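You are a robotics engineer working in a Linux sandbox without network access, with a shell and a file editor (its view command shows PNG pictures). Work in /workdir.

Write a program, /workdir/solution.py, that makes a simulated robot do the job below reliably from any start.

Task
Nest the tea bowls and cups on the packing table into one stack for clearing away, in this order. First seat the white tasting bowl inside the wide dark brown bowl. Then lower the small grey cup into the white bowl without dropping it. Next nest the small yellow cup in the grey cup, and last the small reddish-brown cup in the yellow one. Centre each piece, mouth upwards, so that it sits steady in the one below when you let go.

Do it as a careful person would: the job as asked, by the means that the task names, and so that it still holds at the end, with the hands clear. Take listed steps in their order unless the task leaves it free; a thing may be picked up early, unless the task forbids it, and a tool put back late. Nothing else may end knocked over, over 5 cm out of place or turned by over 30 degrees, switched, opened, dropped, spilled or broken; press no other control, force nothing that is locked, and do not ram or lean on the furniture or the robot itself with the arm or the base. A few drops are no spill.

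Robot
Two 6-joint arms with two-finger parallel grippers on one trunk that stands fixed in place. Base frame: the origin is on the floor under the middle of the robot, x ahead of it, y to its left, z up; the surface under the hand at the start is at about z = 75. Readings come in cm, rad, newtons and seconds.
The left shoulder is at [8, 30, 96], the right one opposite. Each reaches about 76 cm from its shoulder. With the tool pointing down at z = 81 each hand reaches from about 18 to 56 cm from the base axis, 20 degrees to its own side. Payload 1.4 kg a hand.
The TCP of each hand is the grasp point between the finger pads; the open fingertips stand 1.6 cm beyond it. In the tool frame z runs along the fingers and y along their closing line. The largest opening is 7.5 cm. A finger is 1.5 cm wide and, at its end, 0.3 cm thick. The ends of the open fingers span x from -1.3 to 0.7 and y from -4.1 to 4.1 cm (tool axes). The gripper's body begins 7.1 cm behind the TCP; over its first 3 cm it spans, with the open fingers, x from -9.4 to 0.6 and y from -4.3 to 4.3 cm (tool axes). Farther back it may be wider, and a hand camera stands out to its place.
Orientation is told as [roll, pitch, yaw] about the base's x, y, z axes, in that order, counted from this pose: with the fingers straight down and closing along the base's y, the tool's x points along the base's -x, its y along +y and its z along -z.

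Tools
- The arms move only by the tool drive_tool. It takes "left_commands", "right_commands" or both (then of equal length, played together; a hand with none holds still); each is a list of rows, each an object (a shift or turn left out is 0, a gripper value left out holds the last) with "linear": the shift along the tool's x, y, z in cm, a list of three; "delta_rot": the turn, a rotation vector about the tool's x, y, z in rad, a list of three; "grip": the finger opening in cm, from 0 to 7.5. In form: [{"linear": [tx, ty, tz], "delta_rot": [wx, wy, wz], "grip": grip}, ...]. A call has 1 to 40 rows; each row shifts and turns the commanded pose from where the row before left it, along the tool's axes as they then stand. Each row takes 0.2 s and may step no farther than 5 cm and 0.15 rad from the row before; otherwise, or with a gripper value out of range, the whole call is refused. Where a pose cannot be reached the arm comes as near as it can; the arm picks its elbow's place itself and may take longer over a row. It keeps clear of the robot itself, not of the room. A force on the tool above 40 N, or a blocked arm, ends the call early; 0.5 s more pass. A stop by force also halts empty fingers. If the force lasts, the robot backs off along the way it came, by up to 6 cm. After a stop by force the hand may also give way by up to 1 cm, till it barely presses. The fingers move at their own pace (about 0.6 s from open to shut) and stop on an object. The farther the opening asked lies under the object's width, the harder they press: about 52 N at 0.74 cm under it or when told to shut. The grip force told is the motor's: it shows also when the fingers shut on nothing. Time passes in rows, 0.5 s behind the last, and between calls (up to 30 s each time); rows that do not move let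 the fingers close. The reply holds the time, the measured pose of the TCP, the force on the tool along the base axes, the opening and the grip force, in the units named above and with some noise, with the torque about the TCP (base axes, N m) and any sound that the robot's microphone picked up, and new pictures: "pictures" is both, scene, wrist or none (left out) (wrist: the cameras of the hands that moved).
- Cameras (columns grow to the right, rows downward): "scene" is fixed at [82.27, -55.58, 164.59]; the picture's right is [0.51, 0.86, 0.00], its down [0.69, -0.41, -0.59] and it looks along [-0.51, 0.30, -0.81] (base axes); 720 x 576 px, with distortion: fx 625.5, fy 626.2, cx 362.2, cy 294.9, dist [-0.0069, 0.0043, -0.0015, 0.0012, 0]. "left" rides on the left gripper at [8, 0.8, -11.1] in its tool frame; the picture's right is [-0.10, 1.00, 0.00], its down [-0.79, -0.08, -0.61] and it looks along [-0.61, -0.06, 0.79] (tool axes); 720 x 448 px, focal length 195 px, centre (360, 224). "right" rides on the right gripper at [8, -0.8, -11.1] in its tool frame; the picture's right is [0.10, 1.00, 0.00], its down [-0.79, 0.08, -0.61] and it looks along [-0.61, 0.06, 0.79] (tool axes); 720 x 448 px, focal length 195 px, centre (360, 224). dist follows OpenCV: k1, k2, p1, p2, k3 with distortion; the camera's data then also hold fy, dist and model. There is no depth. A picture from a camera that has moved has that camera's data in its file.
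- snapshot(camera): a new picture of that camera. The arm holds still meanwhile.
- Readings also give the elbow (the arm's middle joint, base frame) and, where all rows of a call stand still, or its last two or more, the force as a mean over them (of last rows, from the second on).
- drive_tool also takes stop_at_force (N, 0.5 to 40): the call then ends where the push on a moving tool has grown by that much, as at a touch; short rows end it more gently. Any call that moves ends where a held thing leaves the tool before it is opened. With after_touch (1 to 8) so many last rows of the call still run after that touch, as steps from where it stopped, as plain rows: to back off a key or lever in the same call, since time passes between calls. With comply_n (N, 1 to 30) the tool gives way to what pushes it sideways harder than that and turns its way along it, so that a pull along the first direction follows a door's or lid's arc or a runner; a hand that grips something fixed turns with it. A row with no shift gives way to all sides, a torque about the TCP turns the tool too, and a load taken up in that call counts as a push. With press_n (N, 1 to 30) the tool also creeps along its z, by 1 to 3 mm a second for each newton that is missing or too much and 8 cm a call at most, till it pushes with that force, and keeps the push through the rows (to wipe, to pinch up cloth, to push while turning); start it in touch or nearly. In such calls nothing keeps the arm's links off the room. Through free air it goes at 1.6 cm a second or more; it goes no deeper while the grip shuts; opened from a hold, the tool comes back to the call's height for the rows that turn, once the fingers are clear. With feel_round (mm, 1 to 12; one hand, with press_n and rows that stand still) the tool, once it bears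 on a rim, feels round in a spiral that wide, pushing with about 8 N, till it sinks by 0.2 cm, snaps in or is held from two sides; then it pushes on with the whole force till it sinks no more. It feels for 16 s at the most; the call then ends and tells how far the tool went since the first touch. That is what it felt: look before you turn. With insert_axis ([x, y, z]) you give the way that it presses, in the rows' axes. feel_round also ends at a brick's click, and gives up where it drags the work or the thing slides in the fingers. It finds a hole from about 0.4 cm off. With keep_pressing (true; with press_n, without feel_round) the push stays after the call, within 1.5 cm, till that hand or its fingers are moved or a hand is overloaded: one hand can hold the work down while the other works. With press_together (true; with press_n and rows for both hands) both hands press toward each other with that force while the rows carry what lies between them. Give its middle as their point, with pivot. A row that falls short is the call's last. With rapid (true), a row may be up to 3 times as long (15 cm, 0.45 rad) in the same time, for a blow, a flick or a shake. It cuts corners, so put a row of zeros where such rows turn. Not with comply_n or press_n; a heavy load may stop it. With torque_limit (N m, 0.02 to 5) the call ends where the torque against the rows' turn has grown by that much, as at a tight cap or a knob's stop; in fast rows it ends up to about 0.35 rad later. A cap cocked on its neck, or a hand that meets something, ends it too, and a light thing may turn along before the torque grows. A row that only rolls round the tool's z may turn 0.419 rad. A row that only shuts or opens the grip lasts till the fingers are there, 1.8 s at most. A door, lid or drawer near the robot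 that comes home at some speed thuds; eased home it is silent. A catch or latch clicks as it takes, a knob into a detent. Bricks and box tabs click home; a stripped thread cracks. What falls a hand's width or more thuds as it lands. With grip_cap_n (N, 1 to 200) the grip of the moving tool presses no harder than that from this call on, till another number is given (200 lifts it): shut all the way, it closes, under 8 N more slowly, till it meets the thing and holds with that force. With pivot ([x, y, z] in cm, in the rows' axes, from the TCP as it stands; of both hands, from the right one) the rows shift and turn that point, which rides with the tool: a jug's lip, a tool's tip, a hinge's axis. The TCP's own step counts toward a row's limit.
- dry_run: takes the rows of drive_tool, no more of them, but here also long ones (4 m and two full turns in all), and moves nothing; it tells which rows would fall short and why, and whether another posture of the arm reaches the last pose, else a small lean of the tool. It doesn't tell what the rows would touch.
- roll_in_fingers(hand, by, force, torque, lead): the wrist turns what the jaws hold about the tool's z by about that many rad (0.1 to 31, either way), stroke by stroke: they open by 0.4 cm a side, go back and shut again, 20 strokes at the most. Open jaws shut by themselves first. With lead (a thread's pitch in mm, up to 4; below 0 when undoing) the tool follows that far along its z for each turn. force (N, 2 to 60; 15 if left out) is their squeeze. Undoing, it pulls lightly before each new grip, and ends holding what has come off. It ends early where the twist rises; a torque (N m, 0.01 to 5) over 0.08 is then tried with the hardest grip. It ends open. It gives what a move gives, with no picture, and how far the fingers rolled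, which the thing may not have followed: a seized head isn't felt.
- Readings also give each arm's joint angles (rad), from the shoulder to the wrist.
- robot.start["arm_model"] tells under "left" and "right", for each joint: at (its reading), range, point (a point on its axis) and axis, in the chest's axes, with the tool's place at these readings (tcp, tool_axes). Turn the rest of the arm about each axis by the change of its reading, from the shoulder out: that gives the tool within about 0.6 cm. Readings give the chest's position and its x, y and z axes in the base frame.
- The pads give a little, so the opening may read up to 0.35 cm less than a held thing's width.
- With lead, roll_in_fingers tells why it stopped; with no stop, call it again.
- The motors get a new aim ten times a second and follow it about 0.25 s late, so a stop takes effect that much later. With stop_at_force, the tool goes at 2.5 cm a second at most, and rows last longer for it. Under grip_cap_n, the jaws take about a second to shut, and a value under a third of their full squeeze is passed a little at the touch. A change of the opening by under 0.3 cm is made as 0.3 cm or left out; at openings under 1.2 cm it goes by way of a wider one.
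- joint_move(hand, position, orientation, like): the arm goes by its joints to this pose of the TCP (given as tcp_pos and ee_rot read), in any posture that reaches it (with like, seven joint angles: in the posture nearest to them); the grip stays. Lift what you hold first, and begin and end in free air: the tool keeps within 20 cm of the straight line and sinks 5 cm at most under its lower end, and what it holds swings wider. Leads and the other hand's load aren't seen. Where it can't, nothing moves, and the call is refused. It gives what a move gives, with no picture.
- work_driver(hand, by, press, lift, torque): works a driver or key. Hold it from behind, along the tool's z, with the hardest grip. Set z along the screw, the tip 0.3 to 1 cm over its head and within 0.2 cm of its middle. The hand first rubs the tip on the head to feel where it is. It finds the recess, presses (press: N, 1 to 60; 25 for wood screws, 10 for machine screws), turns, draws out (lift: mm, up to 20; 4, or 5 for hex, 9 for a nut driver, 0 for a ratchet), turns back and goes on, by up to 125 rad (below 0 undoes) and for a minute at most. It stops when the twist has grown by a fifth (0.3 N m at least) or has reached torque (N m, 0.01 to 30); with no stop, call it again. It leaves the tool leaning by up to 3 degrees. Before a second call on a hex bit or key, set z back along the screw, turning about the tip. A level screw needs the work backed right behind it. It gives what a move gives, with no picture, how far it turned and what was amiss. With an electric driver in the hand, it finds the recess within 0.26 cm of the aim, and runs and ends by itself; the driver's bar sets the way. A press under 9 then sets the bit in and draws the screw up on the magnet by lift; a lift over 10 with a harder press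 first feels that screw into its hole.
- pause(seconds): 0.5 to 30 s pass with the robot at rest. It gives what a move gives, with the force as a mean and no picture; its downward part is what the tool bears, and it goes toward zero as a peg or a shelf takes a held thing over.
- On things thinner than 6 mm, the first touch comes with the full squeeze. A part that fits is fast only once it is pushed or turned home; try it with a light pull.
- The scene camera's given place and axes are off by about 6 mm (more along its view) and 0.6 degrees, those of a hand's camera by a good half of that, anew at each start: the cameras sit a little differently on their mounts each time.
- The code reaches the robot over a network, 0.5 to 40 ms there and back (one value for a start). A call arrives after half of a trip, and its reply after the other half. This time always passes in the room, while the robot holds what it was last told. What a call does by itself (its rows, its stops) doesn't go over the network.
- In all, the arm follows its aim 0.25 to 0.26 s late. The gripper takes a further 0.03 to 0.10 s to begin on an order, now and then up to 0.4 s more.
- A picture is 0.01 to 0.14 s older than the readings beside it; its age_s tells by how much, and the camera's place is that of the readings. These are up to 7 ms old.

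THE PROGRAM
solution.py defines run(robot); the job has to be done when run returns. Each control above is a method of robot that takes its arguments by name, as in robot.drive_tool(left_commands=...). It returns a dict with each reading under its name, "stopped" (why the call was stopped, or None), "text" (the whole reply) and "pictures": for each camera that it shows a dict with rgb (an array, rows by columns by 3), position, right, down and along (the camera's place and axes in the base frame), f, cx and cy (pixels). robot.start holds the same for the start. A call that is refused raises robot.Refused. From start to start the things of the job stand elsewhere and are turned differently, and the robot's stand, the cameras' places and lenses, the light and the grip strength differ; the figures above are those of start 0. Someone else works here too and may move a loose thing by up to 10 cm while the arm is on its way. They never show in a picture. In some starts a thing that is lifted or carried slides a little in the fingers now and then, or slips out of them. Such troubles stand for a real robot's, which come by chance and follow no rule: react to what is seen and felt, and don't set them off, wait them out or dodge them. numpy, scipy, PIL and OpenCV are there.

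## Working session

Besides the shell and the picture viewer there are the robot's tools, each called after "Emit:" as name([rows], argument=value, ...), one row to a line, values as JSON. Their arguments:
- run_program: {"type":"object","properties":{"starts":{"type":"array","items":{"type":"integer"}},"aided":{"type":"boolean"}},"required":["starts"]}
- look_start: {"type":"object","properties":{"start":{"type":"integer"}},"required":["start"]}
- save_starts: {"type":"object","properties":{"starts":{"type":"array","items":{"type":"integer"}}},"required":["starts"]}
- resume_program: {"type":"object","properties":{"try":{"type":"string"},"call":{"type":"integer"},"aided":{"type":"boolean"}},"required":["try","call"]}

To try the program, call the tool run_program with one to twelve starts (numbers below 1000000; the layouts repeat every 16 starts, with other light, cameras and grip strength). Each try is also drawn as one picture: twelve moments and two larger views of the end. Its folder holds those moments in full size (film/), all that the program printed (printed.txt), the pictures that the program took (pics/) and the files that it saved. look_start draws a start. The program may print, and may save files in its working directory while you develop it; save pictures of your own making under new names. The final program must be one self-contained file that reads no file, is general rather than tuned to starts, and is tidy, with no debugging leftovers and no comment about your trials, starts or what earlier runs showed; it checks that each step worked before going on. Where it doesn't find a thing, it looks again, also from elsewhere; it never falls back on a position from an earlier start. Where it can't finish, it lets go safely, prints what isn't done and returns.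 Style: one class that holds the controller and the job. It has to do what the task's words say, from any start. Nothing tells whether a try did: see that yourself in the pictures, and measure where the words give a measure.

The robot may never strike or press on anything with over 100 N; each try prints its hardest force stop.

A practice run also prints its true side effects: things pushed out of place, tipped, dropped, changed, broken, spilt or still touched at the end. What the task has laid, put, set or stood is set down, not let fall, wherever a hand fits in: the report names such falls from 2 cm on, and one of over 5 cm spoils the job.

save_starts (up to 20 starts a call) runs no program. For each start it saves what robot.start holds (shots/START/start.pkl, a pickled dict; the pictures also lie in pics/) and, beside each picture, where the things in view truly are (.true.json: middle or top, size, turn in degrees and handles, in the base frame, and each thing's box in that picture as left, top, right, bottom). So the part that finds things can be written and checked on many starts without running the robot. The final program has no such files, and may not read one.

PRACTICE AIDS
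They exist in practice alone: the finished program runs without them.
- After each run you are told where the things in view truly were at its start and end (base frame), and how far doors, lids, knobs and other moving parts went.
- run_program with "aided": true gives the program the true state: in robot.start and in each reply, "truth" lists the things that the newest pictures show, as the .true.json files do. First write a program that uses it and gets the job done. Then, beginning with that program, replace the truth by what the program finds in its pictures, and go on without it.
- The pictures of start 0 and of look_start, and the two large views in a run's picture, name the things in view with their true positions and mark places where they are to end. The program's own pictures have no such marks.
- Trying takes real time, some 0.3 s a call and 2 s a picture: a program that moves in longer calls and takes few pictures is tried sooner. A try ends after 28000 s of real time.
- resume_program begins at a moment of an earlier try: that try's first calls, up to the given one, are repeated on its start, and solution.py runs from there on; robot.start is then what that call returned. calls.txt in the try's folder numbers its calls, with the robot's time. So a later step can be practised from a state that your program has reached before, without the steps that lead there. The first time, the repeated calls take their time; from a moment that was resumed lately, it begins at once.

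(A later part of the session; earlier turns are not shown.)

Emit:
run_program(starts=[1612,1602,1608,40], aided=true)

```text
start 1612: the program ran to its end; ended at 129 s after 70 calls; force stops 0; side effects: none; picture: runs/033_start1612/film.png
truly, at the start (base frame, cm): tasting bowl middle [39.2, -13.9, 77.3], turned 95.0 degrees; slop bowl middle [38.6, -42.5, 78.1], turned 159.0 degrees; tea cup middle [58.8, -25.6, 76.7], turned 90.0 degrees; tea cup middle [40.1, -56.4, 76.7], turned -2.0 degrees; tea cup middle [55.9, -48.1, 76.7], turned 68.0 degrees; display turntable plug middle [37.0, 44.0, 85.0], turned 90.0 degrees; display turntable cord middle [40.6, 39.8, 76.6]; turntable plate middle [53.5, 32.0, 79.0], turned to -0.0 degrees (shut 0.0, open 360.0); display turntable middle [54.8, 32.0, 76.7], turned 90.0 degrees; teapot lid middle [52.5, -22.0, 81.0], turned 122.0 degrees; teapot middle [51.9, -22.7, 77.8], turned 52.0 degrees; tea cloth middle [41.9, 6.4, 75.1], its own corners [[48.0, -5.8, 75.1], [51.4, 15.6, 75.1], [36.4, 18.2, 75.1], [33.0, -3.2, 75.2]], 100% lying open; tea jar middle [56.7, -36.3, 78.3], turned 90.0 degrees; kettle base plug middle [37.0, 66.0, 85.0], turned 90.0 degrees; cork stopper middle [64.1, -38.3, 81.6], turned 90.0 degrees; teapot lid middle [60.2, -15.9, 81.2], turned 162.0 degrees
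truly, at the end (base frame, cm): tasting bowl middle [38.7, -42.8, 77.9], turned 47.0 degrees; slop bowl middle [38.6, -42.5, 78.1], turned 159.0 degrees; tea cup middle [38.6, -42.7, 77.8], turned 62.0 degrees; tea cup middle [40.1, -56.4, 76.7], turned -2.0 degrees; tea cup middle [55.9, -48.1, 76.7], turned 68.0 degrees; display turntable plug middle [37.0, 44.0, 85.0], turned 90.0 degrees; teapot lid middle [52.5, -22.0, 81.0], turned 122.0 degrees; display turntable cord middle [40.6, 39.8, 76.6]; teapot middle [51.9, -22.7, 77.8], turned 52.0 degrees; tea jar middle [56.7, -36.3, 78.3], turned 90.0 degrees; turntable plate middle [53.5, 32.0, 79.0], turned to -0.0 degrees (shut 0.0, open 360.0); display turntable middle [54.8, 32.0, 76.7], turned 90.0 degrees; cork stopper middle [64.1, -38.3, 81.6], turned 90.0 degrees; teapot lid middle [60.2, -15.9, 81.2], turned 162.0 degrees; teapot middle [59.2, -16.0, 77.9], turned 3.0 degrees; tea caddy middle [64.1, -38.3, 78.2], turned 90.0 degrees
truly, parts that move: turntable plate turns from 0 (shut) to 360 (open) degrees: -0 at the start, -0 to -0 on the way, -0 at the end
offset [ 0.05 -1.    0.  ]
The white bowl is 0.0 cm off centre, +0.1 cm above its seat and tilted by 1 degrees.
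The grey cup is 0.2 cm off centre, -0.1 cm above its seat and tilted by 1 degrees.

start 1602: the program ran to its end; ended at 135 s after 74 calls; force stops 0; side effects: none; picture: runs/033_start1602/film.png
truly, at the start (base frame, cm): tasting bowl middle [39.0, -15.0, 77.3], turned 90.0 degrees; slop bowl middle [40.0, -36.0, 78.1], turned -156.0 degrees; tea cup middle [58.8, -20.6, 76.7], turned 90.0 degrees; tea cup middle [38.4, -52.8, 76.7], turned 106.0 degrees; tea cup middle [57.1, -46.3, 76.7], turned 29.0 degrees; display turntable plug middle [37.0, 49.0, 85.0], turned 90.0 degrees; display turntable cord middle [40.6, 44.8, 76.6]; turntable plate middle [53.5, 37.0, 79.0], turned to -0.0 degrees (shut 0.0, open 360.0); tea cloth middle [41.9, 11.4, 75.1], its own corners [[48.0, -0.8, 75.1], [51.4, 20.6, 75.1], [36.4, 23.2, 75.1], [33.0, 1.8, 75.2]], 100% lying open; display turntable middle [54.8, 37.0, 76.7], turned 90.0 degrees; teapot lid middle [52.5, -17.0, 81.0], turned 122.0 degrees; teapot middle [51.9, -17.7, 77.8], turned 52.0 degrees; tea jar middle [56.7, -31.3, 78.3], turned 90.0 degrees; cork stopper middle [64.1, -33.3, 81.6], turned 90.0 degrees; rubber stamp middle [42.0, -65.0, 78.9], turned 90.0 degrees; worn gift box lid middle [60.7, 5.3, 82.0], turned 92.0 degrees
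truly, at the end (base frame, cm): tasting bowl middle [40.2, -36.0, 77.9], turned 64.0 degrees; slop bowl middle [40.0, -36.0, 78.1], turned -156.0 degrees; tea cup middle [40.1, -35.9, 77.8], turned 75.0 degrees; tea cup middle [38.4, -52.8, 76.7], turned 106.0 degrees; tea cup middle [57.1, -46.3, 76.7], turned 29.0 degrees; display turntable plug middle [37.0, 49.0, 85.0], turned 90.0 degrees; teapot lid middle [52.3, -17.0, 81.0], turned 120.0 degrees; tea jar middle [56.7, -31.3, 78.3], turned 90.0 degrees; teapot middle [51.7, -17.7, 77.8], turned 49.0 degrees; turntable plate middle [53.5, 37.0, 79.0], turned to -0.0 degrees (shut 0.0, open 360.0); tea cloth middle [41.9, 11.4, 75.1], its own corners [[48.0, -0.8, 75.1], [51.4, 20.6, 75.1], [36.4, 23.2, 75.1], [33.0, 1.8, 75.2]], 100% lying open; display turntable middle [54.8, 37.0, 76.7], turned 90.0 degrees; cork stopper middle [64.1, -33.3, 81.6], turned 90.0 degrees; tea caddy middle [64.1, -33.3, 78.2], turned 90.0 degrees; clay teapot lid middle [66.9, -26.2, 80.7], turned 90.0 degrees; teapot lid middle [60.2, -10.9, 81.2], turned 162.0 degrees
truly, parts that move: turntable plate turns from 0 (shut) to 360 (open) degrees: -0 at the start, -0 to -0 on the way, -0 at the end
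offset [ 0.9  -0.43  0.  ]
The white bowl is 0.0 cm off centre, +0.0 cm above its seat and tilted by 1 degrees.
The grey cup is 0.1 cm off centre, -0.1 cm above its seat and tilted by 1 degrees.

start 1608: the program ran to its end; ended at 123 s after 63 calls; force stops 0; side effects: none; picture: runs/033_start1608/film.png
truly, at the start (base frame, cm): tasting bowl middle [43.4, -6.6, 77.3], turned 170.0 degrees; slop bowl middle [47.7, -37.1, 78.1], turned -87.0 degrees; tea cup middle [63.8, -20.6, 76.7], turned 90.0 degrees; tea cup middle [43.8, -50.5, 76.7], turned -140.0 degrees; tea cup middle [61.3, -44.9, 76.7], turned -176.0 degrees; display turntable plug middle [42.0, 49.0, 85.0], turned 90.0 degrees; display turntable cord middle [45.6, 44.7, 76.6]; turntable plate middle [58.5, 37.0, 79.0], turned to -0.0 degrees (shut 0.0, open 360.0); tea cloth middle [46.9, 11.3, 75.1], its own corners [[53.0, -0.9, 75.1], [56.4, 20.6, 75.1], [41.4, 23.2, 75.1], [38.0, 1.8, 75.2]], 100% lying open; display turntable middle [59.8, 37.0, 76.7], turned 90.0 degrees; rubber stamp middle [47.0, -65.0, 78.9], turned 90.0 degrees; tea jar middle [61.7, -31.3, 78.3], turned 90.0 degrees; teapot lid middle [57.5, -17.0, 81.0], turned 122.0 degrees
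truly, at the end (base frame, cm): tasting bowl middle [47.6, -37.3, 77.9], turned 129.0 degrees; slop bowl middle [47.7, -37.1, 78.1], turned -87.0 degrees; tea cup middle [47.3, -37.3, 77.8], turned 72.0 degrees; tea cup middle [43.8, -50.5, 76.7], turned -140.0 degrees; tea cup middle [61.3, -44.9, 76.7], turned -176.0 degrees; display turntable plug middle [42.0, 49.0, 85.0], turned 90.0 degrees; teapot lid middle [57.5, -17.0, 81.0], turned 122.0 degrees; display turntable cord middle [45.6, 44.7, 76.6]; teapot middle [56.9, -17.7, 77.8], turned 51.0 degrees; tea jar middle [61.7, -31.3, 78.3], turned 90.0 degrees; turntable plate middle [58.5, 37.0, 79.0], turned to -0.0 degrees (shut 0.0, open 360.0); tea cloth middle [46.9, 11.3, 75.1], its own corners [[53.0, -0.9, 75.1], [56.4, 20.6, 75.1], [41.4, 23.2, 75.1], [38.0, 1.8, 75.2]], 100% lying open; cork stopper middle [69.1, -33.3, 81.6], turned 90.0 degrees; display turntable middle [59.8, 37.0, 76.7], turned 90.0 degrees; tea caddy middle [69.1, -33.3, 78.2], turned 90.0 degrees; rubber stamp middle [47.0, -65.0, 78.9], turned 90.0 degrees
truly, parts that move: turntable plate turns from 0 (shut) to 360 (open) degrees: -0 at the start, -0 to -0 on the way, -0 at the end
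offset [ 0.9  -0.43  0.  ]
The white bowl is 0.1 cm off centre, +0.1 cm above its seat and tilted by 1 degrees.
The grey cup is 0.4 cm off centre, -0.1 cm above its seat and tilted by 1 degrees.

start 40: the program ran to its end; ended at 121 s after 62 calls; force stops 0; side effects: none; picture: runs/033_start40/film.png
truly, at the start (base frame, cm): tasting bowl middle [43.4, -6.6, 77.3], turned 170.0 degrees; slop bowl middle [47.7, -37.1, 78.1], turned -87.0 degrees; tea cup middle [63.8, -20.6, 76.7], turned 90.0 degrees; tea cup middle [43.8, -50.5, 76.7], turned -140.0 degrees; tea cup middle [61.3, -44.9, 76.7], turned -176.0 degrees; display turntable plug middle [42.0, 49.0, 85.0], turned 90.0 degrees; display turntable cord middle [45.6, 44.8, 76.6]; tea cloth middle [46.9, 11.4, 75.1], its own corners [[53.0, -0.8, 75.1], [56.4, 20.6, 75.1], [41.4, 23.2, 75.1], [38.0, 1.8, 75.2]], 100% lying open; turntable plate middle [58.5, 37.0, 79.0], turned to -0.0 degrees (shut 0.0, open 360.0); display turntable middle [59.8, 37.0, 76.7], turned 90.0 degrees; teapot lid middle [57.5, -17.0, 81.0], turned 122.0 degrees; teapot middle [56.9, -17.7, 77.8], turned 52.0 degrees; tea jar middle [61.7, -31.3, 78.3], turned 90.0 degrees; rubber stamp middle [47.0, -65.0, 78.9], turned 90.0 degrees; cork stopper middle [69.1, -33.3, 81.6], turned 90.0 degrees
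truly, at the end (base frame, cm): tasting bowl middle [47.7, -36.8, 77.9], turned 130.0 degrees; slop bowl middle [47.7, -37.1, 78.1], turned -87.0 degrees; tea cup middle [47.5, -36.8, 77.8], turned 74.0 degrees; tea cup middle [43.8, -50.5, 76.7], turned -140.0 degrees; tea cup middle [61.3, -44.9, 76.7], turned -176.0 degrees; display turntable plug middle [42.0, 49.0, 85.0], turned 90.0 degrees; display turntable cord middle [45.6, 44.8, 76.6]; teapot lid middle [57.4, -17.0, 81.0], turned 121.0 degrees; tea jar middle [61.7, -31.3, 78.3], turned 90.0 degrees; teapot middle [56.8, -17.7, 77.8], turned 50.0 degrees; tea cloth middle [46.9, 11.4, 75.1], its own corners [[53.0, -0.8, 75.1], [56.4, 20.6, 75.1], [41.4, 23.2, 75.1], [38.0, 1.8, 75.2]], 100% lying open; turntable plate middle [58.5, 37.0, 79.0], turned to -0.0 degrees (shut 0.0, open 360.0); display turntable middle [59.8, 37.0, 76.7], turned 90.0 degrees; cork stopper middle [69.1, -33.3, 81.6], turned 90.0 degrees; tea caddy middle [69.1, -33.3, 78.2], turned 90.0 degrees; rubber stamp middle [47.0, -65.0, 78.9], turned 90.0 degrees
truly, parts that move: turntable plate turns from 0 (shut) to 360 (open) degrees: -0 at the start, -0 to -0 on the way, -0 at the end
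offset [0.89 0.46 0.  ]
The white bowl is 0.1 cm off centre, -0.1 cm above its seat and tilted by 0 degrees.
The grey cup is 0.3 cm off centre, -0.0 cm above its seat and tilted by 1 degrees.
```

```bash
cd /workdir; cp dev/main.py solution.py; cp dev/main.py dev/main_v6.py; python3 -m pyflakes solution.py 2>/dev/null; wc -l solution.py; python3 -c "
for s in (200004,210008,220011,230012,240014,250000,260001,270002,280003,290005,300006,310007): print(s,s%16,end='; ')"
```

```text
804 solution.py
200004 4; 210008 8; 220011 11; 230012 12; 240014 14; 250000 0; 260001 1; 270002 2; 280003 3; 290005 5; 300006 6; 310007 7; 
```

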